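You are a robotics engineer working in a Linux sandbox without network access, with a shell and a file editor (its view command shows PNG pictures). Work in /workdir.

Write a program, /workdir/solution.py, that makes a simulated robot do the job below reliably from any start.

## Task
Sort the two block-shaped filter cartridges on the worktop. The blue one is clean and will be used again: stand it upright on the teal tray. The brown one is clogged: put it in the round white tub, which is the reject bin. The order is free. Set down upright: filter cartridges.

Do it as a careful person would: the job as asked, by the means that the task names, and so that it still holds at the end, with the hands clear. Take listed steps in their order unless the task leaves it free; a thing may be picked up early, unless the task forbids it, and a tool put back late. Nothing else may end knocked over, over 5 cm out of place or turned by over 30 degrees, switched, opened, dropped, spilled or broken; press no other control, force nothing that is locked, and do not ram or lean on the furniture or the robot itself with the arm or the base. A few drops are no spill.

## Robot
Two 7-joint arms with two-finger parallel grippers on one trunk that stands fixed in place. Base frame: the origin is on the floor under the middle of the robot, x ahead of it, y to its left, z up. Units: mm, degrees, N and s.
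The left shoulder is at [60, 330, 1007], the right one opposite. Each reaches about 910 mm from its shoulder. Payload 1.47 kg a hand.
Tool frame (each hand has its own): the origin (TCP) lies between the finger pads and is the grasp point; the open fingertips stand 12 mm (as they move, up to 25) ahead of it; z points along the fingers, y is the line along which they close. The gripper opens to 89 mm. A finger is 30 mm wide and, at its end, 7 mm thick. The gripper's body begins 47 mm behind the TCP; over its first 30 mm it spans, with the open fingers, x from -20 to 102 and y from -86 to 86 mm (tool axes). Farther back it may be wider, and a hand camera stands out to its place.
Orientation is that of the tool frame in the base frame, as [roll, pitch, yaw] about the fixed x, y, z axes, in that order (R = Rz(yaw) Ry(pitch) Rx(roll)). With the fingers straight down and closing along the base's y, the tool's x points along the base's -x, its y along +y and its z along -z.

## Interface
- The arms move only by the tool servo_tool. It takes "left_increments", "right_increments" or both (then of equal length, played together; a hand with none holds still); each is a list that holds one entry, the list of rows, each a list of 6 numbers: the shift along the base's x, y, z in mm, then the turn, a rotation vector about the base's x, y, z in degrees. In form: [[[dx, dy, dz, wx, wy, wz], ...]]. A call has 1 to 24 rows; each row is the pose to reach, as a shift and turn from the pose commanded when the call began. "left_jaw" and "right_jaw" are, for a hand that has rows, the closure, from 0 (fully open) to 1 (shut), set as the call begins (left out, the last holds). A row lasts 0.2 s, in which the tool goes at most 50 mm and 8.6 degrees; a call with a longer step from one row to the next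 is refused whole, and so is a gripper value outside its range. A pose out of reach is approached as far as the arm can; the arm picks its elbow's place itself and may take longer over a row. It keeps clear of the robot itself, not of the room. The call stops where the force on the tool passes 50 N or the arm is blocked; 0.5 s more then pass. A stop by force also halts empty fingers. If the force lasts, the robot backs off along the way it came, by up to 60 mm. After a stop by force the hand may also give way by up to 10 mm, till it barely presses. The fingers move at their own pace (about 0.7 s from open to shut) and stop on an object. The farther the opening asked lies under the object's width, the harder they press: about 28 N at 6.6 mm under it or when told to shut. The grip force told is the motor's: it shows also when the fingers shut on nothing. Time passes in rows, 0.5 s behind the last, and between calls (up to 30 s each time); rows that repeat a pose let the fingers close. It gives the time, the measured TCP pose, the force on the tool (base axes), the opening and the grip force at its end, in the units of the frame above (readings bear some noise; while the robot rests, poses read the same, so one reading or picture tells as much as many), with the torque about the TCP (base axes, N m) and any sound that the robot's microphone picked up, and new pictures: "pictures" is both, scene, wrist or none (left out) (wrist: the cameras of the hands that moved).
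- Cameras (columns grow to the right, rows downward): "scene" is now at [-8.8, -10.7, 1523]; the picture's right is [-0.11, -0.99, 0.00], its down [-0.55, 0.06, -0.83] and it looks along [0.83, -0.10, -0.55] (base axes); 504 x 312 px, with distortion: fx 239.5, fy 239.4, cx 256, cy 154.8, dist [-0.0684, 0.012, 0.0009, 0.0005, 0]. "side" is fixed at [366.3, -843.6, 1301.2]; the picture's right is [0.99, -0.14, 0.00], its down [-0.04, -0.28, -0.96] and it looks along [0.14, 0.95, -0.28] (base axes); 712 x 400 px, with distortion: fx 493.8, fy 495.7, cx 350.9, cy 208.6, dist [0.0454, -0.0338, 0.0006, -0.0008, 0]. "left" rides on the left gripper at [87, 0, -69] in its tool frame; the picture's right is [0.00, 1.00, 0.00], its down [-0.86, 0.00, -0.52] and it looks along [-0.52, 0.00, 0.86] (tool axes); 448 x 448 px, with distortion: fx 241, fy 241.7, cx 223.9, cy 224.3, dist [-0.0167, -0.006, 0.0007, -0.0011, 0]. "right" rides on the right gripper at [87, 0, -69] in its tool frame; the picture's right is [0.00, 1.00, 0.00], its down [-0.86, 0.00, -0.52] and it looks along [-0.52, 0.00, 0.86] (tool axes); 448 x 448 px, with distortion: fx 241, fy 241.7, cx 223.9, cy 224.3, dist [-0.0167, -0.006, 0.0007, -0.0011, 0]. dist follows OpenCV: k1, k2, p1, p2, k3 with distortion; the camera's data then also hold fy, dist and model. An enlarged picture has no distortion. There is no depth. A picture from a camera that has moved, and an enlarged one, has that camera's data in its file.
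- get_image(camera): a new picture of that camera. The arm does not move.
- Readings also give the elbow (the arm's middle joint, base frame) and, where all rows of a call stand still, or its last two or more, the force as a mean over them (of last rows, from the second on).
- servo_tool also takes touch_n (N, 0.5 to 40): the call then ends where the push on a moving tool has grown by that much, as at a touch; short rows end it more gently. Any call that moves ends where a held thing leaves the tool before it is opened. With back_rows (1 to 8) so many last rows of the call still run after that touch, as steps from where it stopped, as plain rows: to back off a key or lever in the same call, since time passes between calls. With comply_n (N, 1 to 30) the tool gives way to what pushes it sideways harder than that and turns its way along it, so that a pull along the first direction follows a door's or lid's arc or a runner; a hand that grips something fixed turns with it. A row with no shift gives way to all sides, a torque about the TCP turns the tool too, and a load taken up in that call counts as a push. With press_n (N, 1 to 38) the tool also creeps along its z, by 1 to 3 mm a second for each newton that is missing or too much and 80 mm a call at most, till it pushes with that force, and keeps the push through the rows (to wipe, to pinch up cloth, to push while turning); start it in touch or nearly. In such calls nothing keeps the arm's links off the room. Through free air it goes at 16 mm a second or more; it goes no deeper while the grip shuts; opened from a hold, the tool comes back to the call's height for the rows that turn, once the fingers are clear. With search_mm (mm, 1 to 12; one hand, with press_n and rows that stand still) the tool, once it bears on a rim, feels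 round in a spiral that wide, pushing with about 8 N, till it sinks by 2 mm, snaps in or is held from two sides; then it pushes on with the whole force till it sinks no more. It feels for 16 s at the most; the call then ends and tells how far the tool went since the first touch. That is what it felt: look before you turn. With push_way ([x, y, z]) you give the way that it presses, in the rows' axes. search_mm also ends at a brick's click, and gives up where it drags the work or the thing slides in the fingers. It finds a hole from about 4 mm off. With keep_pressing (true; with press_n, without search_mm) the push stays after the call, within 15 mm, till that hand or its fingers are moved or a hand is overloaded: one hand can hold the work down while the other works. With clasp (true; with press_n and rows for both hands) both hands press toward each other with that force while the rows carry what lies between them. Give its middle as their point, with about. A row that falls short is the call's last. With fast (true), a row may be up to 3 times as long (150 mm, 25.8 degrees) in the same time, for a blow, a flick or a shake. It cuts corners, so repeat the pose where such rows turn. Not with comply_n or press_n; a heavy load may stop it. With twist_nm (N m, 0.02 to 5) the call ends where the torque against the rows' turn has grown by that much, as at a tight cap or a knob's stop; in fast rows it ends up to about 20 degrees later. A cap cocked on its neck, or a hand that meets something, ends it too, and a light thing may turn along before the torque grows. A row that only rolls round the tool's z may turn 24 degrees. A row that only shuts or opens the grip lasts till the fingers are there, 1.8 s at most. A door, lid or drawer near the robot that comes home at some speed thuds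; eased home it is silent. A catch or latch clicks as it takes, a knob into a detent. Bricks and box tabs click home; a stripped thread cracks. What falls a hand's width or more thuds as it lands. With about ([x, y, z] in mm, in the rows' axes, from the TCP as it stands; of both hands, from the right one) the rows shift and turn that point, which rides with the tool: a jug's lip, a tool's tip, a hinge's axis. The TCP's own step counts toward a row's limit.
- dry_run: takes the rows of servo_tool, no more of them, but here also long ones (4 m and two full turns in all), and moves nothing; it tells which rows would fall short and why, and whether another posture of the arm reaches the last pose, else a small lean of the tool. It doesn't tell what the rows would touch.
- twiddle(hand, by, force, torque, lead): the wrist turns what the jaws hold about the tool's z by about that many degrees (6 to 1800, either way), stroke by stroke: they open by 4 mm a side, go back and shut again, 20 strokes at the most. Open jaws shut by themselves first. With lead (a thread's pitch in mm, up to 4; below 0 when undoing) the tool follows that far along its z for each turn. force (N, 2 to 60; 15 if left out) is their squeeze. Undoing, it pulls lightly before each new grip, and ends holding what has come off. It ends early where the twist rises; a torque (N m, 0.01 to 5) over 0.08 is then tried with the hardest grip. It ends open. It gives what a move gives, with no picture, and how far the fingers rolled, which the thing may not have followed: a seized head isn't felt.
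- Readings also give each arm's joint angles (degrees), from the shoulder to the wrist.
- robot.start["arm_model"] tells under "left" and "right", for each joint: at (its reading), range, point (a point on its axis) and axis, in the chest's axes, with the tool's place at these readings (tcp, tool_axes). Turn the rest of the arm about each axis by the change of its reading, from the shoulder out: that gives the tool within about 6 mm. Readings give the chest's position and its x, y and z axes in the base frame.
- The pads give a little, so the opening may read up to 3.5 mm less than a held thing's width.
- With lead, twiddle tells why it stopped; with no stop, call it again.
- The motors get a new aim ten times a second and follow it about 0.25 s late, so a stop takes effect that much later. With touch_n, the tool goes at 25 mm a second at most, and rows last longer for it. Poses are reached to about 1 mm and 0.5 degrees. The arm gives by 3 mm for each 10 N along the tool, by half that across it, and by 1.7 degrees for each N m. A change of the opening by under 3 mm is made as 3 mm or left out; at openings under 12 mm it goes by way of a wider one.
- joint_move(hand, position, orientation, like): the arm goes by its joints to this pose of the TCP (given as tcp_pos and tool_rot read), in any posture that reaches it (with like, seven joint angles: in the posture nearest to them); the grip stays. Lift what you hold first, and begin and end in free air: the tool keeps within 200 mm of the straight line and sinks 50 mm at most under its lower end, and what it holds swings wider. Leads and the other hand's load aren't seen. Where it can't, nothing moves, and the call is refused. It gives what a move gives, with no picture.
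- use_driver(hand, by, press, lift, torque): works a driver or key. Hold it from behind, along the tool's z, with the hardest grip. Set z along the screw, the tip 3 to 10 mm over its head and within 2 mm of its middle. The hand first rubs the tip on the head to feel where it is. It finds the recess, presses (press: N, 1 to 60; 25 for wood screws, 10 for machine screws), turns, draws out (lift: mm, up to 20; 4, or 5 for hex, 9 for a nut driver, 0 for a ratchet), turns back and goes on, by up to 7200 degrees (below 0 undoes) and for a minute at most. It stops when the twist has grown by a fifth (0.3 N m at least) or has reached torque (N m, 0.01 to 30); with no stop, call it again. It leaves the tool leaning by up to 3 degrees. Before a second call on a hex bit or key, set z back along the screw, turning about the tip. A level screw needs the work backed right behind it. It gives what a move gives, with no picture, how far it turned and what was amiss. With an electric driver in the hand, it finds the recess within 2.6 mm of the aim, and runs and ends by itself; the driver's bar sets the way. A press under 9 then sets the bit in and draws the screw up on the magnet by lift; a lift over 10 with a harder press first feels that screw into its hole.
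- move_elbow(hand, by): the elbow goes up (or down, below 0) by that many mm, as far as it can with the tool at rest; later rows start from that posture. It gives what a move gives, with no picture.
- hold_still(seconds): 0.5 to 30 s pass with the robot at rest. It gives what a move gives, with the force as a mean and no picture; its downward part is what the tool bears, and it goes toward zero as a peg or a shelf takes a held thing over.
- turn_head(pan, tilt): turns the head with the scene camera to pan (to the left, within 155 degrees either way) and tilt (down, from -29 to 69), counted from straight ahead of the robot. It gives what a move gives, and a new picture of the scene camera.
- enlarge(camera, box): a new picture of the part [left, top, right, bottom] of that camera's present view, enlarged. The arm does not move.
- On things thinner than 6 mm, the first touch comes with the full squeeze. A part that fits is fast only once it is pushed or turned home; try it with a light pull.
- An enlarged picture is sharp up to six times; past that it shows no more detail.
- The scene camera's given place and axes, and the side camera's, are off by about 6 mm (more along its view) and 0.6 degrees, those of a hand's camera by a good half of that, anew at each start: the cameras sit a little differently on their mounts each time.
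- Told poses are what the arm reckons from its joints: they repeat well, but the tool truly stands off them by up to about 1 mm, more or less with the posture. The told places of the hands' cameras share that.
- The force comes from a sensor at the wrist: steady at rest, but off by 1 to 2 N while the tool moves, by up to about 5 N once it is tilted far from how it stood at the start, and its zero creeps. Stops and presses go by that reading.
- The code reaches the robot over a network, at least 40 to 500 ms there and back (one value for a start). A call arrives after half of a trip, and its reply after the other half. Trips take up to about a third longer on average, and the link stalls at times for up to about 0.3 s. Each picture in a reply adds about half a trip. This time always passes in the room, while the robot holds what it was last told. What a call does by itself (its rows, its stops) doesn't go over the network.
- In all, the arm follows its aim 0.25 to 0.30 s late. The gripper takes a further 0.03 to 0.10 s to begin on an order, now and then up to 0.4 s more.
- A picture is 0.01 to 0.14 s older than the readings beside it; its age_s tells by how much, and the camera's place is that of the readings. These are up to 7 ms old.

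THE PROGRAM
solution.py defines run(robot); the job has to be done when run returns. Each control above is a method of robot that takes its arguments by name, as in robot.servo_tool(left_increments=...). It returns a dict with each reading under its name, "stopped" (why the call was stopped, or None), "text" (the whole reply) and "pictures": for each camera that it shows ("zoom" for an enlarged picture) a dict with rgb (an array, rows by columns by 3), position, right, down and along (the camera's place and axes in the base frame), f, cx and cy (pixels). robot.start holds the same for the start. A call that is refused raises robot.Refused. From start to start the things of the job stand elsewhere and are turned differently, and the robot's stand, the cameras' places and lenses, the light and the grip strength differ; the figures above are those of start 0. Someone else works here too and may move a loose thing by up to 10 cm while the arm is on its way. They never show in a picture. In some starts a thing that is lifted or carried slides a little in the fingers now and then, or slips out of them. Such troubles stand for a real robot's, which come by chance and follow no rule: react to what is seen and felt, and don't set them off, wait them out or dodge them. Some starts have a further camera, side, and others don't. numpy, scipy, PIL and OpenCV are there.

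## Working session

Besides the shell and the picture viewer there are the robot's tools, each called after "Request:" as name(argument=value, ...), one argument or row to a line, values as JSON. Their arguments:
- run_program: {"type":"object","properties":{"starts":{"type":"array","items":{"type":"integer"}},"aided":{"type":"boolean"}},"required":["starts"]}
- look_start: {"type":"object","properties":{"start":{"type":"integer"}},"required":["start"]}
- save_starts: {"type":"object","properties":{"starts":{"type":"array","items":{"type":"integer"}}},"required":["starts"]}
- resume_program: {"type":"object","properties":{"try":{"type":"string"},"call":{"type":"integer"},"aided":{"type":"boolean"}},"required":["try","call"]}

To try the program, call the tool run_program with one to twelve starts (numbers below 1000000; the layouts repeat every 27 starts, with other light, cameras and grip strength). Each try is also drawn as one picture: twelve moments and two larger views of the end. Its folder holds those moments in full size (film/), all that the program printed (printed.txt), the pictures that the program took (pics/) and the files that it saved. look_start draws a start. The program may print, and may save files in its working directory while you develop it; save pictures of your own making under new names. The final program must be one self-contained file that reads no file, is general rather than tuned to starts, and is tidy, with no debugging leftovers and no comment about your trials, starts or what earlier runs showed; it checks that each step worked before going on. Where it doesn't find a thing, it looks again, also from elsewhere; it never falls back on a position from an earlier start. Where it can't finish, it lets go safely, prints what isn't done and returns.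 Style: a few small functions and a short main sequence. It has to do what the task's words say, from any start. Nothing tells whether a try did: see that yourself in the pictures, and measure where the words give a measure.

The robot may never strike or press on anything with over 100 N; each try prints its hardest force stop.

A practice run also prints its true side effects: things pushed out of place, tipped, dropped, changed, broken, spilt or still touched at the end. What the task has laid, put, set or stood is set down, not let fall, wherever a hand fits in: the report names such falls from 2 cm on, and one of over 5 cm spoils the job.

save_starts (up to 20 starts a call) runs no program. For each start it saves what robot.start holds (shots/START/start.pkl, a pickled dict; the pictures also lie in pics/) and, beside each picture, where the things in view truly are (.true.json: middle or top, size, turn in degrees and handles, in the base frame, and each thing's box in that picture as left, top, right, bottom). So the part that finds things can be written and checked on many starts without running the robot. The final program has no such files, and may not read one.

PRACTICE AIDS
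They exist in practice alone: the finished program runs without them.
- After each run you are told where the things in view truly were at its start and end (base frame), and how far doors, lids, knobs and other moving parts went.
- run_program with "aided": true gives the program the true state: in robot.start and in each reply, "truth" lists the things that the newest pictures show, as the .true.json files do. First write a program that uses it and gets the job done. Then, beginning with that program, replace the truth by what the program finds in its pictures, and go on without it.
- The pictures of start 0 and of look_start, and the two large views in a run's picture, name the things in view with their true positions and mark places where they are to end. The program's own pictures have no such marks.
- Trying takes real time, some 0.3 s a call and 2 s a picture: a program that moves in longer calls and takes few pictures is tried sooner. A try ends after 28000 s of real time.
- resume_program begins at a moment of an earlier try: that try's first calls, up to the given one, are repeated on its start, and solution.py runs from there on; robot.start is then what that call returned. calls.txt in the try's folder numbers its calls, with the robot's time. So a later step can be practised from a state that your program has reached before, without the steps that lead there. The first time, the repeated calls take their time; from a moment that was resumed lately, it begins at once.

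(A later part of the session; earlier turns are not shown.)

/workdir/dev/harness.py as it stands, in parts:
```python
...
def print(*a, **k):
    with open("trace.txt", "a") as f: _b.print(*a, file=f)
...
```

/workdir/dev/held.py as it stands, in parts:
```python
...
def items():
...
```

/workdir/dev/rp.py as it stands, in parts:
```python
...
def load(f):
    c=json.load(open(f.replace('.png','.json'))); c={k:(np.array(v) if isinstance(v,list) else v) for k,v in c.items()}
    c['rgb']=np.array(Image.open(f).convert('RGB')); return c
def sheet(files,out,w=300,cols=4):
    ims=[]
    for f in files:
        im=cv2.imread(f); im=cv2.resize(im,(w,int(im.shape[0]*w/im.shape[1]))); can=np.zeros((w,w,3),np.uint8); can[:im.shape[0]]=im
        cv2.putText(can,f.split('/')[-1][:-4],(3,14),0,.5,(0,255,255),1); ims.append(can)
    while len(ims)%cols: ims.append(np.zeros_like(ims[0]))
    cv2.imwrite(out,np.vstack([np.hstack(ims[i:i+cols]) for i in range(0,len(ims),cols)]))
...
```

```bash
cd /workdir/dev; cat p4_act.py; cat harness.py; cat build.sh; cat rp.py
```

```text
# ---------------------------------------------------------------- acting

class Arm:
    """The left arm, with its latest reading and what it holds."""

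    def __init__(self, robot):
        self.robot, self.reading = robot, robot.start
        self.grasp = None
        self.last_known = {}  # each cartridge as it was last seen or held
        self.camera_shift = 0.  # how far its camera sits beside its told place
        self.held_bias = np.zeros(3)  # by how much that camera misjudges the held cartridge

    @property
    def axes(self):
        return Rotation.from_euler("xyz", self.reading["left_tool_rot"], degrees=True).as_matrix()

    @property
    def pose(self):
        x, y, z = self.axes.T
        j1, _, j3, _, j5, j6, j7 = self.reading["left_joint angles"]
        heading = nearest_turn(np.degrees(np.arctan2(y[0], -y[1])), j7 + j5 * np.cos(np.radians(j6)) - j3 - j1)
        return np.r_[self.reading["left_tcp_pos"], heading, np.degrees(np.arctan2(x[2], -z[2]))]

    @property
    def opening(self):
        return self.reading["left_opening"]

    @property
    def is_loaded(self):
        return self.grasp is not None and self.opening > 20 and self.reading["left_gripper_force"] > 8

    def is_at(self, pose):
        return np.abs(self.pose - pose).max() < 6

    def picture(self, camera):
        """The camera's picture with its data; it is taken once for each reading."""
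        pictures = self.reading.setdefault("pictures", {})
        if camera not in pictures:
            pictures[camera] = dict(self.robot.get_image(camera=camera)["pictures"][camera])
            if camera == "left":
                pictures[camera]["position"] = pictures[camera]["position"] + self.axes[:, 1] * self.camera_shift
        return pictures[camera]

    def rows(self, poses):
        turns = Rotation.from_matrix(tool_axes(poses) @ self.axes.T).as_rotvec(degrees=True)
        return [np.hstack([poses[:, :3] - self.reading["left_tcp_pos"], turns]).tolist()]

    def reaches(self, route):
        poses = interpolate([self.pose, *route], 400)[1:25]
        return "fall short" not in self.robot.dry_run(left_increments=self.rows(poses))["text"]

    def keep_elbow_up(self):
        """A sinking elbow swings out sideways, where the appliances are."""
        leftward = level(bearing(wrist_at(self.pose)) + 90)
        if not -100 < (self.reading["left_elbow"] - SHOULDER) @ leftward < 60:
            self.reading = self.robot.move_elbow(hand="left", by=150)

    def follow(self, route, speed=FREE, **options):
        """Moves along a route in short stretches and returns why it was stopped, if it was."""
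        poses, count = interpolate([self.pose, *route], speed), min(int(150 / speed), 24)
        for first in range(1, len(poses), count):
            self.keep_elbow_up()
            stretch = interpolate([self.pose, *poses[first:first + count]], speed + 6)[1:25]
            self.reading = self.robot.servo_tool(left_increments=self.rows(stretch), **options)
            if self.reading["stopped"]:
                break
        if self.grasp:
            row = np.abs(poses - self.pose).sum(1).argmin() - 3  # a slip is felt about three rows late
            self.last_known[self.grasp.name] = carried(self.grasp.held, poses[max(row, 0)])
        return self.reading["stopped"]

    def go(self, route, speed=FREE, **options):
        stopped = self.follow(route, speed, **options)
        if not self.is_at(route[-1]):
            raise Trouble(stopped or "the hand fell short of its aim")

    def set_jaws(self, opening):
        self.reading = self.robot.servo_tool(left_increments=[[[0.] * 6] * 4], left_jaw=1 - opening / FULL_OPENING)

    def release(self):
        self.set_jaws(self.grasp.opening)
        self.grasp = None


def clear_the_view(robot):
    shift = RIGHT_PARKED - robot.start["right_tcp_pos"]
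    robot.servo_tool(right_increments=[[[*(shift * part), 0, 0, 0] for part in np.linspace(0, 1, 17)[1:]]])
    robot.turn_head(pan=8, tilt=40)


def look(arm, world, names, cameras=("left", "scene")):
    """Updates the world with the named things and returns the names of those that don't show clearly."""
    missing = list(names)
    for camera, name in product(cameras, names):
        thing = find(arm.picture(camera), name) if name in missing else None
        if thing is None:
            continue
        if name in GOALS:
            thing = arm.last_known[name] = keep_top(thing, arm.last_known.get(name, thing))
        elif (camera, name) == ("scene", "tub") and np.linalg.norm(thing - world.get("tub", 0)) < 25:
            thing = world["tub"]  # it hasn't moved, and the hand camera tells its place better
        world[name] = thing
        missing.remove(name)
    return missing


def withdraw(arm, world):
    if arm.pose[2] < HOVER - 6:
        arm.go(way_out(arm.pose, world, arm.opening)[1], BRISK)


def survey(arm, world):
    """Looks from one place after another till everything is found."""
    withdraw(arm, world)
    missing = in_the_open(world)
    for view in lookouts(world):
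        room, route = free_route(arm.pose, view, world, arm.opening)
        if room >= min(margin([arm.pose], world, arm.opening), TIGHT):
            arm.go(route)
        missing = look(arm, world, missing)
        if not missing:
            return
    for name in missing:
        world.pop(name, None)
    if {"tub", "tray"} & set(missing):
        raise Stuck(f"can't find the {' or the '.join(missing)}")


def choose(arm, world, names):
    """The best plan for one of the cartridges; failing a direct one, to stand it up or to lay it aside first."""
    for stopover in (None, "worktop", "aside"):
        options = [plan for name in names if name in world
                   for plan in islice(plans(name, stopover or GOALS[name], arm.pose, world), 10)]
        for plan in sorted(options, key=lambda option: -option.score):
            if arm.reaches([*plan.approach, plan.grasp.pose, *plan.delivery]):
                return plan
    return None


def close_in(arm, world, plan):
    """Brings the open hand right over a cartridge, going after it if it was moved; returns goal and grasp."""
    name = plan.grasp.name
    for _ in range(4):
        arm.go(plan.approach, left_jaw=1 - plan.grasp.opening / FULL_OPENING)
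        plan = None if name in look(arm, world, [name, "tub"]) else choose(arm, world, [name])
        if plan is None:
            raise Trouble(f"the {name} cartridge isn't as it was seen")
        if np.abs(plan.approach[-1] - arm.pose).max() < 25:
            break
    arm.go([*plan.approach, poised(plan.grasp)], SLOW, touch_n=10, left_jaw=1 - plan.grasp.opening / FULL_OPENING)
    missing = look(arm, world, [name], ["left"])
    shift, grasp = best((-np.linalg.norm(g.pose - plan.grasp.pose), g) for g in grasps(name, world[name]))
    if missing or -shift > 15 or grasp.held.rest != plan.grasp.held.rest:
        raise Trouble(f"the {name} cartridge isn't under the hand")
    return plan.goal, grasp


def sight_load(arm):
    return find_held(arm.picture("left"), arm.grasp, arm.pose[:3], arm.axes)


def straddle(arm, pose):
    """Lowers the open fingers; if one lands on the cartridge, they try again a little to the side."""
    above = drawn_up(pose, arm.pose[2] - 8)
    for shift in np.outer((0, 4, -4), np.r_[tool_axes(pose)[:, 1], 0, 0]):
        arm.follow([above + shift, pose + shift], GENTLE, touch_n=6)
        if arm.is_at(pose + shift):
            return
        above = drawn_up(pose, arm.pose[2] + 12)
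        arm.go([above + shift], GENTLE)
    raise Trouble("something is in the way of the fingers")


def grip(arm, world, grasp):
    """Shuts the fingers on the cartridge and notes how the camera sees it there."""
    straddle(arm, grasp.pose)
    arm.set_jaws(0)
    arm.grasp = grasp
    if abs(arm.opening - np.abs(grasp.held.axes[1]) @ CARTRIDGE) > 5:
        arm.release()
        raise Trouble(f"the fingers missed the {grasp.name} cartridge")
    del world[grasp.name]
    world["placed"].discard(grasp.name)
    seen = sight_load(arm)
    arm.held_bias = np.zeros(3) if seen is None else (seen - grasp.held.centre) * [1, 0, 1]
    arm.camera_shift -= 0 if seen is None else seen[1]


def holds_well(arm):
    """Updates where the cartridge sits in the hand, and tells whether enough of it is between the fingers."""
    if not arm.is_loaded:
        raise Trouble(f"the {arm.grasp.name} cartridge slipped out of the fingers")
    seen = sight_load(arm)
    if seen is not None:
        arm.grasp = arm.grasp._replace(held=arm.grasp.held._replace(centre=(seen - arm.held_bias) * [1, 0, 1]))
    return is_secure(arm.grasp.held)


def touch_down(arm, end):
    """Lowers the held cartridge till it is borne, at about the given pose, and opens the fingers."""
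    if not arm.follow([moved(end, up=-20)], CREEP, touch_n=4):
        raise Trouble("nothing bears the cartridge")
    arm.release()


def set_back(arm, pose):
    name = arm.grasp.name
    touch_down(arm, pose)
    raise Trouble(f"the {name} cartridge slid in the fingers and was set down for a new grip")


def pick(arm, world, plan):
    """Takes up the plan's cartridge and returns where it is to go."""
    goal, grasp = close_in(arm, world, plan)
    grip(arm, world, grasp)
    arm.go([lifted(grasp)], SLOW)
    if not holds_well(arm):
        set_back(arm, grasp.pose)
    return goal


def route_to(goal, arm, world):
    delivery = best(deliveries(arm.grasp, arm.pose, goal, world))
    if delivery is None:
        raise Trouble(f"there is no clear way to the {goal}")
    return delivery[1]


def carry(arm, world, route):
    """Follows a route in short legs; a cartridge that slides is set down as soon as there is room under it."""
    for pose in interpolate([arm.pose, *route], LEG)[1:]:
        if arm.is_at(pose):
            continue
        arm.go([pose], SLOW)
        below = np.r_[pose[:2], arm.grasp.pose[2], pose[3:]]
        if not holds_well(arm) and may_lower(arm.grasp, pose, below, world):
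            set_back(arm, below)


def put(arm, world, goal):
    """Carries the held cartridge over in stages, looking at the goal after each, and stands it there."""
    name = arm.grasp.name
    for stage in (1, 2, 3):
        carry(arm, world, route_to(goal, arm, world)[:stage])
        if goal == "tub" and not is_secure(arm.grasp.held):
            raise Trouble(f"the {name} cartridge has slid too far to be lowered into the tub")
        if goal in world:
            look(arm, world, [goal])
    *way, end = route_to(goal, arm, world)
    carry(arm, world, way)
    arm.go([way[-1] + (end - way[-1]) * (1 - 25 / (way[-1] - end)[2]), moved(end, up=24)], GENTLE, touch_n=8)
    touch_down(arm, end)
    if goal == GOALS[name]:
        world["placed"].add(name)
    withdraw(arm, world)
    look(arm, world, [name], ["left"])


def choose_drag(arm, world):
    drag = best(drag for name in unsorted(world) if name in world for drag in drags(name, arm.pose, world))
    if drag is None:
        raise Stuck("there is no cartridge in sight that the hand can get at")
    return drag[1]


def drag_clear(arm, world):
    """Draws a cartridge that the fingers can't get round into the open."""
    arm.go(choose_drag(arm, world)[:-2], left_jaw=1 - READY_OPENING / FULL_OPENING)
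    look(arm, world, [*unsorted(world), "tub"], ["left"])
    *approach, pose, end = choose_drag(arm, world)
    arm.go([*approach, drawn_up(pose, pose[2] + 25)], SLOW, touch_n=10, left_jaw=1)
    if not arm.follow([pose, moved(pose, up=-15)], CREEP, touch_n=4):
        raise Trouble("the cartridge isn't under the fingertips")
    arm.follow([arm.pose + end - pose], GENTLE, press_n=6, push_way=[0, 0, -1])


def let_go(arm, world):
    """Sets down whatever is still held and takes the hand up out of the way."""
    if arm.is_loaded:
        with suppress(Trouble):
            put(arm, world, "worktop")
    if arm.is_loaded:
        arm.follow([moved(arm.pose, up=WORKTOP + 25 - arm.pose[2])], GENTLE, touch_n=5)
        arm.release()
    arm.grasp = None
    with suppress(Trouble):
        withdraw(arm, world)


def take_a_step(arm, world):
    plan = choose(arm, world, unsorted(world))
    if plan is None:
        drag_clear(arm, world)
    elif plan.goal not in world and np.abs(plan.delivery[-1] - plan.grasp.pose).max() < 15:
        raise Stuck(f"the {GOALS[plan.grasp.name]} is out of reach")
    else:
        put(arm, world, pick(arm, world, plan))


def run(robot):
    arm, world, stuck = Arm(robot), {"placed": set()}, 0
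    clear_the_view(robot)
    for _ in range(ROUNDS):
        try:
            survey(arm, world)
            if not unsorted(world):
                break
            take_a_step(arm, world)
        except (Trouble, robot.Refused) as trouble:
            print(f"Starting over: {trouble}.")
            let_go(arm, world)
            stuck += isinstance(trouble, Stuck)
            if stuck == 3:
                break
    for name in unsorted(world):
        print(f"Not done: the {name} cartridge wasn't seen standing upright at its place, the {GOALS[name]}.")


# ================= development harness =================
import pickle as _pk, time as _tm
np.set_printoptions(suppress=True, precision=1, linewidth=200)
_N = {"filter cartridge": "blue", "clogged filter cartridge": "brown", "meal tray": "tray", "plastic tub": "tub"}
_T, _LOG = {}, []
import builtins as _b
def print(*a, **k):
    with open("trace.txt", "a") as f: _b.print(*a, file=f)
class _Proxy:
    def __init__(s, r): s._r = r; s.o = 88; s.start = r.start; s.Refused = r.Refused; s._truth(r.start)
    def _truth(s, r):
        for t in r.get("truth") or []:
            n = _N.get(t["name"])
            if n:
                k = (t["centre"], t["yaw"], t["tilt"])
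                if n in _T and (np.linalg.norm(np.subtract(_T[n][0], k[0])) > 2 or _T[n][2] != k[2]) and not (n in GOALS and 25 < s.o < 40): print("      TRUTH", n, k)
                _T[n] = k
    def __getattr__(s, m):
        def f(**kw):
            r = getattr(s._r, m)(**kw)
            if m == "dry_run":
                if "short" in r["text"]: print("   dry:", r["text"][:230])
            elif m not in ("get_image", "turn_head", "enlarge") and "right_increments" not in kw:
                snd = [l for l in r["text"].splitlines() if "sound" in l]
                print(f"  {r['t']:.1f} {m[:5]}", np.round(r["left_tcp_pos"]).astype(int), "J", np.round(r["left_joint angles"]).astype(int), "E", np.round(r["left_elbow"]).astype(int), "F", r["left_ft_force"], "T", r["left_ft_torque"], "o", r["left_opening"], r["left_gripper_force"], r["stopped"] or "", *snd)
            s.o = r.get('left_opening', s.o); s._truth(r)
            if r.get("pictures") and m != "dry_run": _LOG.append(dict(r, call=m, known=dict(_T), now=[_N.get(t["name"]) for t in r.get("truth") or []]))
            return r
        return f
_look = look
def look(arm, world, names, *a, **k):
    missing = _look(arm, world, names, *a, **k)
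    o = "   look " + " ".join(f"[{n} MISSING]" for n in missing)
    for n in names:
        if n in missing: continue
        t = _T.get(n)
        if n == "tub": o += f" tub {(world[n] - (t[0][:2] if t else 0)).round()}"
        elif n == "tray": o += f" tray {(np.array(cv2.minAreaRect(world[n])[0]) - (t[0][:2] if t else 0)).round()}"
        else:
            b = world[n]; yaw = np.degrees(np.arctan2(b.axes[0, 1], -b.axes[1, 1]))
            if b.rest != "upright": o += f" top{np.degrees(np.arctan2(b.axes[1, 2], b.axes[0, 2])):.0f}"
            o += f" {n} {b.rest} {(b.centre - (t[0] if t else 0)).round()} {(yaw - (t[1] if t else 0) + 90) % 180 - 90:.0f}"
    print(o)
    return missing
_hw = holds_well
def holds_well(arm):
    old = arm.grasp.held.centre; ok = _hw(arm); h = arm.grasp.held; t = _T.get(arm.grasp.name)
    print("   hold", ok, h.centre @ h.axes, "same" if h.centre is old else "", "err", (arm.pose[:3] + arm.axes @ h.centre - t[0]).round() if t else "", f"cam {arm.camera_shift:.1f}")
    return ok
_ch = choose
def choose(arm, world, names):
    t0 = _tm.process_time(); p = _ch(arm, world, names)
    if p is None: print("   plan NONE", names); return p
    print(f"   plan {p.grasp.name}->{p.goal} {p.score:.0f}", p.grasp.pose.round(), len(p.approach), p.delivery[0].round(), p.delivery[2].round(), f"{_tm.process_time() - t0:.1f}s")
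    return p
_run = run
def run(robot):
    try: _run(_Proxy(robot))
    finally: _pk.dump(_LOG, open("log.pkl", "wb"))
cd /workdir/dev; cat p1_head.py p2_vision.py p3_plan.py p4_act.py > clean.py
if [ "$1" = clean ]; then cp clean.py ../solution.py; else cat clean.py harness.py $1 > ../solution.py; fi
import json,glob,sys
from PIL import Image
exec(open('p1_head.py').read()+open('p2_vision.py').read()+open('p3_plan.py').read())
np.set_printoptions(suppress=True,precision=1,linewidth=200)
def load(f):
    c=json.load(open(f.replace('.png','.json'))); c={k:(np.array(v) if isinstance(v,list) else v) for k,v in c.items()}
    c['rgb']=np.array(Image.open(f).convert('RGB')); return c
def sheet(files,out,w=300,cols=4):
    ims=[]
    for f in files:
        im=cv2.imread(f); im=cv2.resize(im,(w,int(im.shape[0]*w/im.shape[1]))); can=np.zeros((w,w,3),np.uint8); can[:im.shape[0]]=im
        cv2.putText(can,f.split('/')[-1][:-4],(3,14),0,.5,(0,255,255),1); ims.append(can)
    while len(ims)%cols: ims.append(np.zeros_like(ims[0]))
    cv2.imwrite(out,np.vstack([np.hstack(ims[i:i+cols]) for i in range(0,len(ims),cols)]))
if __name__=='__main__':
    run,name,a,b=sys.argv[1],sys.argv[2],int(sys.argv[3]),int(sys.argv[4])
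    for f in sorted(glob.glob(f'../runs/{run}/pics/*_left.png')):
        if not a<=int(f.split('/')[-1].split('_')[0])<=b: continue
        c=load(f); limits=np.array(c['rgb'].shape[1::-1])-2; o=''
        for m in colour_masks(c,name):
            for ol in blobs(m,80)[:2]:
                fits=[(fit_cartridge(c,ol,r)) for r in RESTS]; s,k=min(fits,key=lambda f:f[0])
                o+=f" | A{cv2.contourArea(ol):.0f} in{int(((ol>1)&(ol<limits)).all())} {s:.3f}"+(f" {k.rest[:2]} {k.centre[:2]}" if k else '')
        print(f.split('/')[-1][:4],c['position'].round(),o)
```

```bash
cd /workdir/runs/018_start100; ls; cat printed.txt; cat calls.txt | cut -c1-220 | sed -n 60,130p; ls pics | grep png | tr '\n' ' '
```

```text
calls.txt
film
film.png
pics
printed.txt
solution.py
Starting over: the brown cartridge slid in the fingers and was set down for a new grip.
Starting over: the brown cartridge slid in the fingers and was set down for a new grip.
Starting over: the brown cartridge slipped out of the fingers.
Starting over: stopped in row 4 (left hand): the held thing left the tool; the commanded pose is now the measured one.
Starting over: the blue cartridge slid in the fingers and was set down for a new grip.
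Starting over: the blue cartridge slid in the fingers and was set down for a new grip.
Starting over: there is no cartridge in sight that the hand can get at.
Starting over: there is no cartridge in sight that the hand can get at.
Starting over: there is no cartridge in sight that the hand can get at.
Not done: the brown cartridge wasn't seen standing upright at its place, the tub.
60 82.8 s servo_tool
61 83.7 s servo_tool
62 83.7 s get_image
63 85.3 s get_image
64 88.2 s dry_run
65 90.3 s servo_tool
66 91.9 s servo_tool
67 92.8 s servo_tool
68 92.9 s get_image
69 95.7 s dry_run
70 99.2 s servo_tool
71 99.2 s get_image
72 102.7 s servo_tool
73 104.5 s servo_tool
74 104.5 s get_image
75 106.0 s servo_tool
76 106.0 s get_image
77 107.2 s servo_tool
78 107.3 s get_image
79 109.2 s servo_tool
80 110.5 s servo_tool
81 112.2 s servo_tool
82 113.7 s servo_tool
83 114.7 s servo_tool
84 114.7 s get_image
85 116.0 s get_image
86 118.4 s servo_tool
87 119.4 s servo_tool
88 119.4 s get_image
89 119.5 s get_image
90 121.2 s servo_tool
91 122.7 s servo_tool
92 122.7 s get_image
93 122.8 s get_image
94 124.4 s servo_tool
95 126.5 s servo_tool
96 128.0 s move_elbow
97 129.4 s servo_tool
98 129.5 s get_image
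99 129.6 s get_image
100 131.2 s servo_tool
101 132.6 s servo_tool
102 133.7 s move_elbow
103 135.0 s servo_tool
104 135.1 s get_image
105 135.2 s get_image
106 136.6 s move_elbow
107 138.7 s servo_tool
108 140.3 s servo_tool
109 140.3 s get_image
110 140.4 s get_image
111 142.1 s servo_tool
112 144.2 s servo_tool
113 145.6 s servo_tool
114 145.7 s get_image
115 145.8 s get_image
116 147.0 s dry_run
117 149.2 s servo_tool
118 150.6 s servo_tool
119 151.9 s servo_tool
120 153.3 s servo_tool
121 154.7 s servo_tool
122 154.8 s get_image
123 155.9 s get_image
124 157.8 s dry_run
125 160.5 s servo_tool
126 160.6 s get_image
127 164.1 s servo_tool
128 165.9 s servo_tool
129 165.9 s get_image
130 167.3 s servo_tool
000_left.png 000_right.png 000_scene.png 000_side.png 002_scene.png 016_left.png 017_scene.png 024_left.png 025_scene.png 029_left.png 033_left.png 035_left.png 037_left.png 046_left.png 047_scene.png 053_left.png 057_left.png 061_left.png 063_left.png 065_left.png 074_left.png 075_scene.png 081_left.png 085_left.png 089_left.png 091_left.png 093_left.png 100_left.png 101_scene.png 104_left.png 105_scene.png 108_left.png 109_scene.png 115_left.png 116_scene.png 121_left.png 122_scene.png 126_left.png 127_scene.png 131_left.png 132_scene.png 140_left.png 141_scene.png 144_left.png 148_left.png 150_left.png 152_left.png 162_left.png 163_scene.png 167_left.png 168_scene.png 171_left.png 172_scene.png 176_left.png 177_scene.png 181_left.png 182_scene.png 186_left.png 187_scene.png 191_left.png 192_scene.png 199_left.png 200_scene.png 203_left.png 206_left.png 209_left.png 211_left.png 212_scene.png 214_left.png 221_left.png 222_scene.png 226_left.png 227_scene.png 230_left.png 231_scene.png 235_left.png 236_scene.png 240_left.png 241_scene.png 245_left.png 246_scene.png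 250_left.png 251_scene.png 258_left.png 259_scene.png 262_left.png 265_left.png 267_left.png 269_left.png 270_scene.png 272_left.png 274_left.png 276_left.png 278_left.png 280_left.png 284_left.png 286_left.png 291_left.png 298_left.png 299_scene.png 302_left.png 303_scene.png 306_left.png 307_scene.png 312_left.png 313_scene.png 317_left.png 318_scene.png 322_left.png 323_scene.png 327_left.png 328_scene.png 337_left.png 338_scene.png 342_left.png 343_scene.png 346_left.png 347_scene.png 352_left.png 353_scene.png 357_left.png 358_scene.png 361_left.png 362_scene.png 366_left.png 367_scene.png 376_left.png 377_scene.png 381_left.png 382_scene.png 385_left.png 386_scene.png 391_left.png 392_scene.png 396_left.png 397_scene.png 401_left.png 402_scene.png 406_left.png 407_scene.png 
```

View /workdir/runs/018_start100/film.png

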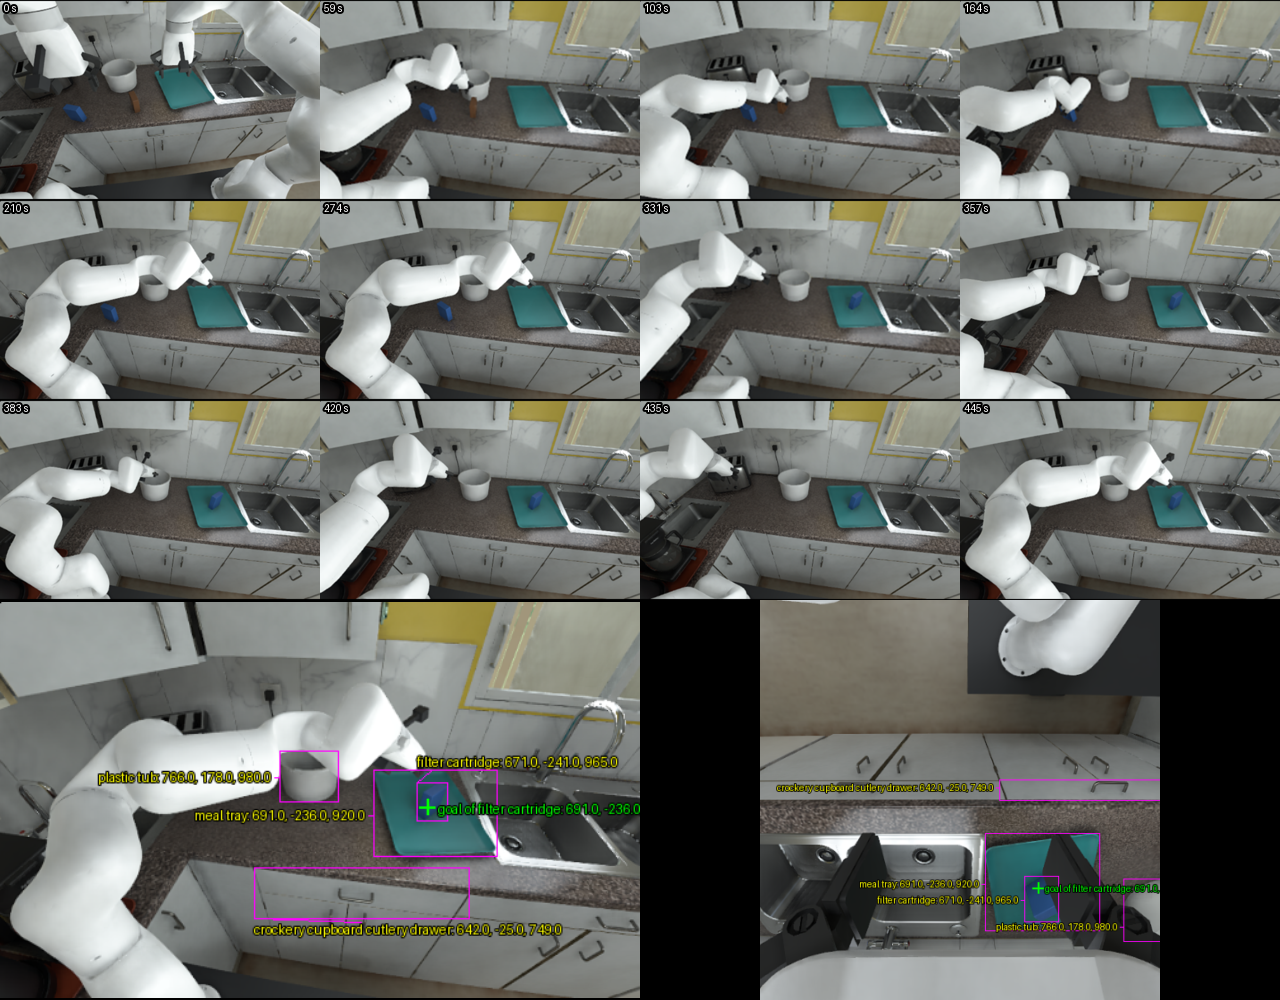

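```bash
cd /workdir/dev; cat > /tmp/s.py <<'E'
import sys; sys.argv=['x']
exec(open('rp.py').read().split("if __name__")[0])
import sys
R='../runs/018_start100/pics/'
fs=[R+f+'.png' for f in '035_left 037_left 063_left 065_left 085_left 089_left 091_left 093_left 100_left 101_scene 104_left 105_scene'.split()]
sheet(fs,'/tmp/a.png')
for f in fs:
    c=load(f); print(f[-14:],c['position'].round(),c['along'].round(2)*100, {k:v for k,v in c.items() if k in('t','age_s')})
E
python /tmp/s.py; sed -n 1,60p ../runs/018_start100/calls.txt | tr '\n' ';'; ls ../runs/018_start100/film
```

```text
s/035_left.png [ 555.   94. 1122.] [-10.  -4. -99.] {'age_s': 0.019}
s/037_left.png [ 594.  149. 1126.] [-10.  -1. -99.] {'age_s': 0.039}
s/063_left.png [ 590.  148. 1122.] [-10.  -0. -99.] {'age_s': 0.031}
s/065_left.png [ 629.  208. 1130.] [-11.   2. -99.] {'age_s': 0.037}
s/085_left.png [ 607.  211. 1152.] [-10.   2. -99.] {'age_s': 0.025}
s/089_left.png [ 617.  209. 1086.] [-10.   3. -99.] {'age_s': 0.041}
s/091_left.png [ 612.  212. 1122.] [-10.   2. -99.] {'age_s': 0.035}
s/093_left.png [ 628.  206. 1130.] [-10.   2. -99.] {'age_s': 0.022}
s/100_left.png [ 439.  401. 1347.] [ 10.  -1. -99.] {'age_s': 0.043}
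/101_scene.png [ -13.   13. 1512.] [ 76.  11. -64.] {'age_s': 0.041}
s/104_left.png [ 512.  280. 1309.] [ 16.  -0. -99.] {'age_s': 0.033}
/105_scene.png [ -13.   13. 1512.] [ 76.  11. -64.] {'age_s': 0.036}
1 3.8 s servo_tool;2 5.0 s turn_head;3 6.4 s servo_tool;4 7.8 s servo_tool;5 9.2 s servo_tool;6 10.1 s move_elbow;7 11.4 s servo_tool;8 12.6 s move_elbow;9 14.0 s servo_tool;10 15.3 s servo_tool;11 16.2 s move_elbow;12 17.6 s servo_tool;13 18.8 s servo_tool;14 18.8 s get_image;15 20.1 s get_image;16 23.0 s dry_run;17 24.4 s servo_tool;18 25.6 s move_elbow;19 27.1 s servo_tool;20 28.2 s servo_tool;21 28.3 s get_image;22 29.5 s get_image;23 31.8 s dry_run;24 34.6 s servo_tool;25 34.6 s get_image;26 38.1 s servo_tool;27 39.7 s servo_tool;28 39.7 s get_image;29 41.0 s servo_tool;30 41.0 s get_image;31 43.4 s servo_tool;32 43.5 s get_image;33 44.8 s servo_tool;34 46.8 s servo_tool;35 48.1 s servo_tool;36 49.5 s servo_tool;37 50.9 s servo_tool;38 51.9 s servo_tool;39 51.9 s get_image;40 53.4 s get_image;41 56.5 s dry_run;42 57.8 s servo_tool;43 59.3 s servo_tool;44 60.4 s servo_tool;45 60.5 s get_image;46 63.2 s dry_run;47 65.9 s servo_tool;48 66.0 s get_image;49 69.5 s servo_tool;50 71.2 s servo_tool;51 71.3 s get_image;52 72.5 s servo_tool;53 72.6 s get_image;54 75.0 s servo_tool;55 75.0 s get_image;56 76.3 s servo_tool;57 77.9 s servo_tool;58 79.3 s servo_tool;59 80.7 s servo_tool;60 82.8 s servo_tool;00_0s.png
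01_59s.png
02_103s.png
03_164s.png
04_210s.png
05_274s.png
06_331s.png
07_357s.png
08_383s.png
09_420s.png
10_435s.png
11_445s.png
```

View /tmp/a.png

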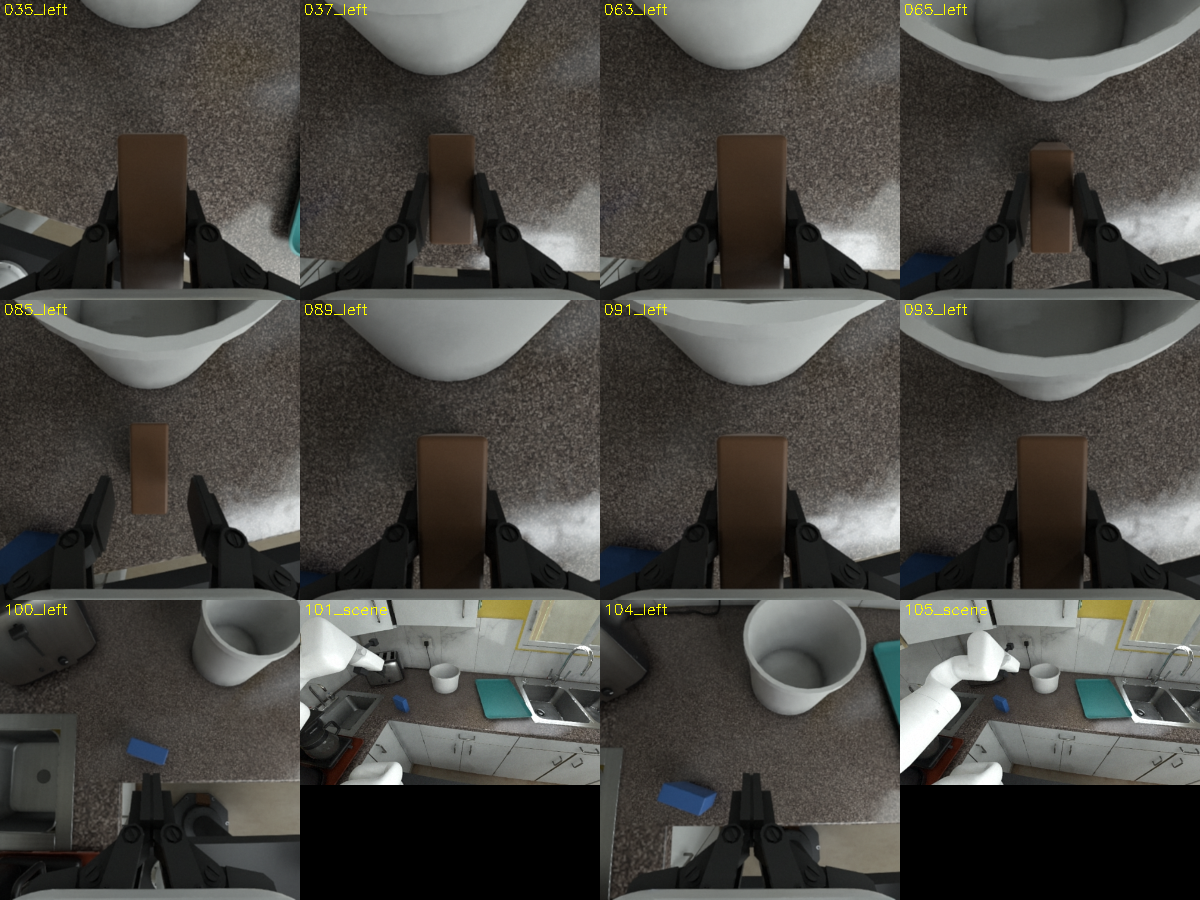

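```bash
cd /workdir; cat > solution.py <<'E'
def run(robot):
    s = robot.start
    print({k: s[k] for k in ("t", "left_tcp_pos", "left_tool_rot", "left_opening", "left_gripper_force", "stopped") if k in s})
    print(s.get("text", "")[:600])
    for i in range(3):
        r = robot.get_image(camera="left" if i != 1 else "scene")
        print(r.get("t"), r.get("left_opening"), r.get("left_gripper_force"), [(t["centre"], t["yaw"], t["tilt"]) for t in r.get("truth") or [] if "clogged" in t["name"]])
    r = robot.hold_still(seconds=1)
    r = robot.get_image(camera="scene")
    print(r.get("t"), r.get("left_opening"), [(t["centre"], t["yaw"], t["tilt"]) for t in r.get("truth") or [] if "clogged" in t["name"]])
E
```

```text
(no output)
```

Request:
resume_program(
  try="018_start100",
  call=79,
  aided=true,
)

```text
start 100: the program ran to its end; ended at 111 s after 5 calls; force stops 0; side effects: spent cartridge is still touched; picture: runs/019_start100/film.png
truly, at the start (base frame, mm): filter cartridge middle [473.0, 405.0, 960.0], turned -109.0 degrees; meal tray middle [691.0, -236.0, 920.0], turned 10.0 degrees; clogged filter cartridge middle [521.0, 83.0, 960.0], turned -161.0 degrees; plastic tub middle [766.0, 178.0, 980.0], turned -170.0 degrees
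truly, at the end (base frame, mm): filter cartridge middle [473.0, 405.0, 960.0], turned -109.0 degrees; meal tray middle [691.0, -236.0, 920.0], turned 10.0 degrees; clogged filter cartridge middle [591.0, 214.0, 961.0], turned 168.0 degrees; plastic tub middle [766.0, 178.0, 980.0], turned -170.0 degrees; crockery cupboard cutlery drawer middle [642.0, -25.0, 749.0], slid to 0.0 (shut 0.0, open 440.0); toaster browning dial middle [716.0, 628.0, 948.0], turned to 100.0 degrees (shut 0.0, open 250.0)
truly, parts that move: coffee maker lid turns from 0 (shut) to 88 (open) degrees: -0 at the start, -0 to -0 on the way, -0 at the end; coffee maker power switch turns from 0 (shut) to 50 (open) degrees: -0 at the start, -0 to -0 on the way, -0 at the end; crockery cupboard cutlery drawer slides from 0 (shut) to 440 (open) mm: 0 at the start, 0 to 0 on the way, 0 at the end; toaster browning dial turns from 0 (shut) to 250 (open) degrees: 100 at the start, 100 to 100 on the way, 100 at the end
{'t': 109.2, 'left_tcp_pos': [579.7, 216.3, 1038.5], 'left_tool_rot': [-179.7, -24.9, -12.9], 'left_opening': 34.5, 'left_gripper_force': 0.0, 'stopped': None}
t: 109.2
left_tcp_pos: [579.7, 216.3, 1038.5]
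left_tool_rot: [-179.7, -24.9, -12.9]
left_ft_force: [0.3, 0.1, -0.3]
left_ft_torque: [-0.03, 0.02, -0.01]
left_opening: 34.5
left_gripper_force: 0.0
left_joint angles: [-6.1, -7.5, 17.7, 121.9, 3.7, 40.3, -3.2]
left_elbow: [73.0, 315.1, 1304.0]
right_tcp_pos: [200.1, -480.0, 1279.9]
right_tool_rot: [180.0, 0.0, -180.0]
right_ft_force: [-0.1, -0.1, -0.1]
right_ft_torque: [0.0, -0.02, 0.0]
right_opening: 88.8
right_gripper_force: 0.1
right_joint angles: [63.8, -56.4, -21.8, 85.5, -32.1, 144.5, -155.7]
right_elbow: [-18.0, -533.0, 1210.0]
left joints
None None None [([591.0, 214.0, 961.0], 168.0, 1)]
None None None [([591.0, 214.0, 961.0], 168.0, 1)]
None None None [([591.0, 214.0, 961.0], 168.0, 1)]
None None [([591.0, 214.0, 961.0], 168.0, 1)]
```

```bash
cd /workdir; cat > solution.py <<'E'
def run(robot):
    for i in range(4):
        r = robot.servo_tool(left_increments=[[[0.] * 6]], left_jaw=1)
        print(r["t"], r["left_opening"], r["left_gripper_force"], r["left_ft_force"], r["stopped"])
    r = robot.servo_tool(left_increments=[[[0, 0, 20., 0, 0, 0]]], pictures="wrist")
    print(r["t"], r["left_opening"], r["left_gripper_force"], r["left_ft_force"], r["stopped"], [(t["centre"], t["yaw"], t["tilt"]) for t in r.get("truth") or [] if "clogged" in t["name"]])
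E
```

```text
(no output)
```

Request:
resume_program(
  try="018_start100",
  call=79,
  aided=true,
)

```text
start 100: the program ran to its end; ended at 113 s after 5 calls; force stops 0; side effects: spent cartridge is still touched; picture: runs/020_start100/film.png
truly, at the start (base frame, mm): filter cartridge middle [473.0, 405.0, 960.0], turned -109.0 degrees; meal tray middle [691.0, -236.0, 920.0], turned 10.0 degrees; clogged filter cartridge middle [521.0, 83.0, 960.0], turned -161.0 degrees; plastic tub middle [766.0, 178.0, 980.0], turned -170.0 degrees
truly, at the end (base frame, mm): filter cartridge middle [473.0, 405.0, 960.0], turned -109.0 degrees; meal tray middle [691.0, -236.0, 920.0], turned 10.0 degrees; clogged filter cartridge middle [590.0, 214.0, 981.0], turned 168.0 degrees; plastic tub middle [766.0, 178.0, 980.0], turned -170.0 degrees; crockery cupboard cutlery drawer middle [642.0, -25.0, 749.0], slid to 0.0 (shut 0.0, open 440.0); toaster browning dial middle [716.0, 628.0, 948.0], turned to 100.0 degrees (shut 0.0, open 250.0)
truly, parts that move: crockery cupboard cutlery drawer slides from 0 (shut) to 440 (open) mm: 0 at the start, 0 to 0 on the way, 0 at the end; toaster browning dial turns from 0 (shut) to 250 (open) degrees: 100 at the start, 100 to 100 on the way, 100 at the end
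109.9 34.1 21.0 [0.2, 0.4, -0.5] None
110.7 34.1 20.5 [0.3, 0.4, -0.4] None
111.5 34.1 20.5 [0.3, 0.4, -0.3] None
112.3 34.1 20.8 [0.3, 0.5, -0.4] None
113.1 34.1 21.0 [0.0, 0.4, -1.1] None [([590.0, 214.0, 981.0], 168.0, 1)]
```

```bash
cd /workdir/dev; sh build.sh clean; cat ../runs/018_start105/printed.txt; grep -h " o 3[0-9]\.[0-9] [0-7]\.[0-9] " ../runs/01[4-7]_start*/trace.txt | cut -c1-20,95-260 | head -40
```

```text
Starting over: the brown cartridge slipped out of the fingers.
Starting over: the brown cartridge slipped out of the fingers.
Starting over: the brown cartridge slipped out of the fingers.
Starting over: the brown cartridge slipped out of the fingers.
Starting over: the brown cartridge slipped out of the fingers.
Starting over: the brown cartridge slipped out of the fingers.
Starting over: the brown cartridge slipped out of the fingers.
Starting over: the brown cartridge slipped out of the fingers.
Starting over: the brown cartridge slid in the fingers and was set down for a new grip.
Starting over: nothing bears the cartridge.
Starting over: there is no cartridge in sight that the hand can get at.
Starting over: there is no cartridge in sight that the hand can get at.
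Starting over: there is no cartridge in sight that the hand can get at.
Not done: the brown cartridge wasn't seen standing upright at its place, the tub.
  89.8 servo [ 492  -1.0] T [0.0, -0.01, 0.01] o 33.9 0.1 
  81.9 servo [ 504  -0.3] T [0.0, 0.06, 0.0] o 34.0 5.7 
  662.6 servo [ 511 , -1.2] T [0.01, -0.07, 0.01] o 34.0 0.1 
  109.6 servo [ 430 2, -0.5] T [0.04, -0.03, 0.0] o 34.0 0.2 
  361.8 servo [ 471 .7, 0.5, 0.2] T [-0.08, -0.09, -0.01] o 37.2 3.5 stopped in row 4 (left hand): the held thing left the tool; the commanded pose is now the measured one
  327.9 servo [ 467 0, -1.5, -1.0] T [0.07, -0.07, 0.03] o 33.9 0.5 
```

```bash
cd /workdir/dev; mkdir -p old/v14; cp p?_*.py old/v14/; ls; cat ed.py; ls ../runs | sed 's/_start.*//' | uniq -c | tr '\n' ' '; ls ../runs/*/log.pkl | wc -l; du -sh ../runs; nproc; for f in tb.py tv.py bench.py; do [ -f $f ] && { echo "== $f"; cat $f; }; done
```

```text
a.png
b.png
base.py
bench.py
build.sh
clean.py
col.py
cov.pkl
cov.py
d1.py
d2.py
d3.py
d4.py
e1.py
e2.py
e3.py
e4.py
e5.py
e6.py
e7.py
ed.py
geo.py
harness.py
held.py
hs.py
m0.png
m1.png
m2.png
mk.py
mont.py
mv.py
old
p1_head.py
p2_vision.py
p3_plan.py
p4_act.py
probe1.py
rp.py
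sheet.py
show.py
sm.sh
stand.py
stress.py
summ.py
tdrag.py
tfar.py
tfar2.py
tg.py
th.py
thue.py
tl.py
tm.py
tn.py
top.py
tp.py
tr.sh
tt.py
tubr.py
tv.py
tw.py
def sub(f,a,b):
    s=open(f).read(); assert s.count(a)==1,(f,a,s.count(a)); open(f,'w').write(s.replace(a,b))
      1 003       1 004       1 005       8 006       1 007       4 008       4 009       9 010      12 011       8 012       1 013       8 014       8 015       8 016       6 017      12 018       1 019       1 020 79
3.8G	../runs
2
== tv.py
import pickle,time,sys
exec(open('clean.py').read())
from col import truth
N={'blue':'filter cartridge','brown':'clogged filter cartridge'}
for cn in ['scene','left']:
  E=[]
  for s in range(0,40):
    d=pickle.load(open(f'../shots/{s}/start.pkl','rb')); T=truth(s); c=d['pictures'][cn]
    for n in N:
        m,b=find_cartridge(c,n); t=T[N[n]]
        if b is None: print(s,cn,n,'none'); continue
        yaw=(np.degrees(np.arctan2(b.axes[0,1],-b.axes[1,1]))-t["yaw"]+90)%180-90; e=b.centre-t['centre']
        if m>.025 or b.rest!='upright' or abs(yaw)>8 or np.linalg.norm(e)>25: print(s,cn,n,f'{m:.3f}',b.rest,e.round(),round(yaw))
        else: E.append([m,*e[:2],yaw])
  print(cn,len(E),np.mean(E,0).round(3),np.std(E,0).round(3))
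== bench.py
import sys,pickle,glob,time
from multiprocessing import Pool
exec(open('p1_head.py').read()+open('p2_vision.py').read().replace("return cartridge if misfit < .035 else None","return sorted([f for f in fits if f[1]],key=lambda f:f[0])"))
np.set_printoptions(suppress=True,precision=0,linewidth=200)
def cases():
    seen=set()
    for f in sorted(sum((glob.glob(f'../runs/{p}*/log.pkl') for p in sys.argv[1].split(',')),[])):
        L=pickle.load(open(f,'rb')); idx={'left':-1,'scene':-1}; o=88
        for r in L:
            for c,cam in r['pictures'].items():
                if c not in idx: continue
                idx[c]+=1
                for n in GOALS:
                    k=r['known'].get(n)
                    if not k or n not in r['now'] or not (k[0][2] in (927,952,960) or 931<=k[0][2]<=934 or 956<=k[0][2]<=958 or 964<=k[0][2]<=967) or 3<k[2]<87: continue
                    p=project(cam,np.array(k[0])); h,w=cam['rgb'].shape[:2]
                    d=np.linalg.norm(cam['position']-k[0])
                    if c=='left' and d<135 and k[0][2]>955 or not(35<p[0]<w-35 and 30<p[1]<h-(70 if c=='left' else 20)): continue
                    if c=='left' and cam['position'][2]<1300 and (abs(p[0]-224)>50 or d<165 and k[0][2]>955 or d>330): continue
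                    key=(f,c,n,tuple((cam['position']/25).round()),tuple(k[0]))
                    if key in seen: continue
                    seen.add(key); yield f[8:-8],c,idx[c],n,cam,k,d
def one(a):
    run,c,i,n,cam,k,d=a; t=time.time(); F=find_cartridge(cam,n)
    rest='flat' if k[0][2]<940 else 'on edge' if k[0][2]<959 else 'upright'
    if not F: return run,c,i,n,rest,d,9,None,np.zeros(2),9,0
    alt=min([f[0] for f in F if f[1].rest!=F[0][1].rest],default=9)
    return run,c,i,n,rest,d,F[0][0],F[0][1].rest,(F[0][1].centre-k[0])[:2],alt,time.time()-t
if __name__=='__main__':
    R=Pool(2).map(one,list(cases()))
    for c,lo,hi in (('left',0,210),('left',210,320),('left',320,2000),('scene',0,2000)):
      for n in GOALS:
        S=[r for r in R if r[1]==c and lo<=r[5]<hi and r[3]==n]; ok=[r for r in S if r[6]<.035 and r[7]==r[4]]
        if ok: print(c,lo,n,len(S),'ok',len(ok),'misfit',(1000*np.percentile([r[6] for r in ok],[50,90,100])),'err',np.percentile([np.linalg.norm(r[8]) for r in ok],[50,90,100]),'alt/best',10*np.percentile([r[9]/r[6] for r in ok],[0,10,50]),f'{np.mean([r[10] for r in S]):.1f}s')
    for r in R:
        if (r[6]>=.035 and r[5]<320) or r[6]<.035 and (r[7]!=r[4] or np.linalg.norm(r[8])>(12 if r[1]=='left' else 25)): print(*r[:5],int(r[5]),f'{r[6]:.3f}',r[7],r[8],f'{r[9]:.3f}')
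```

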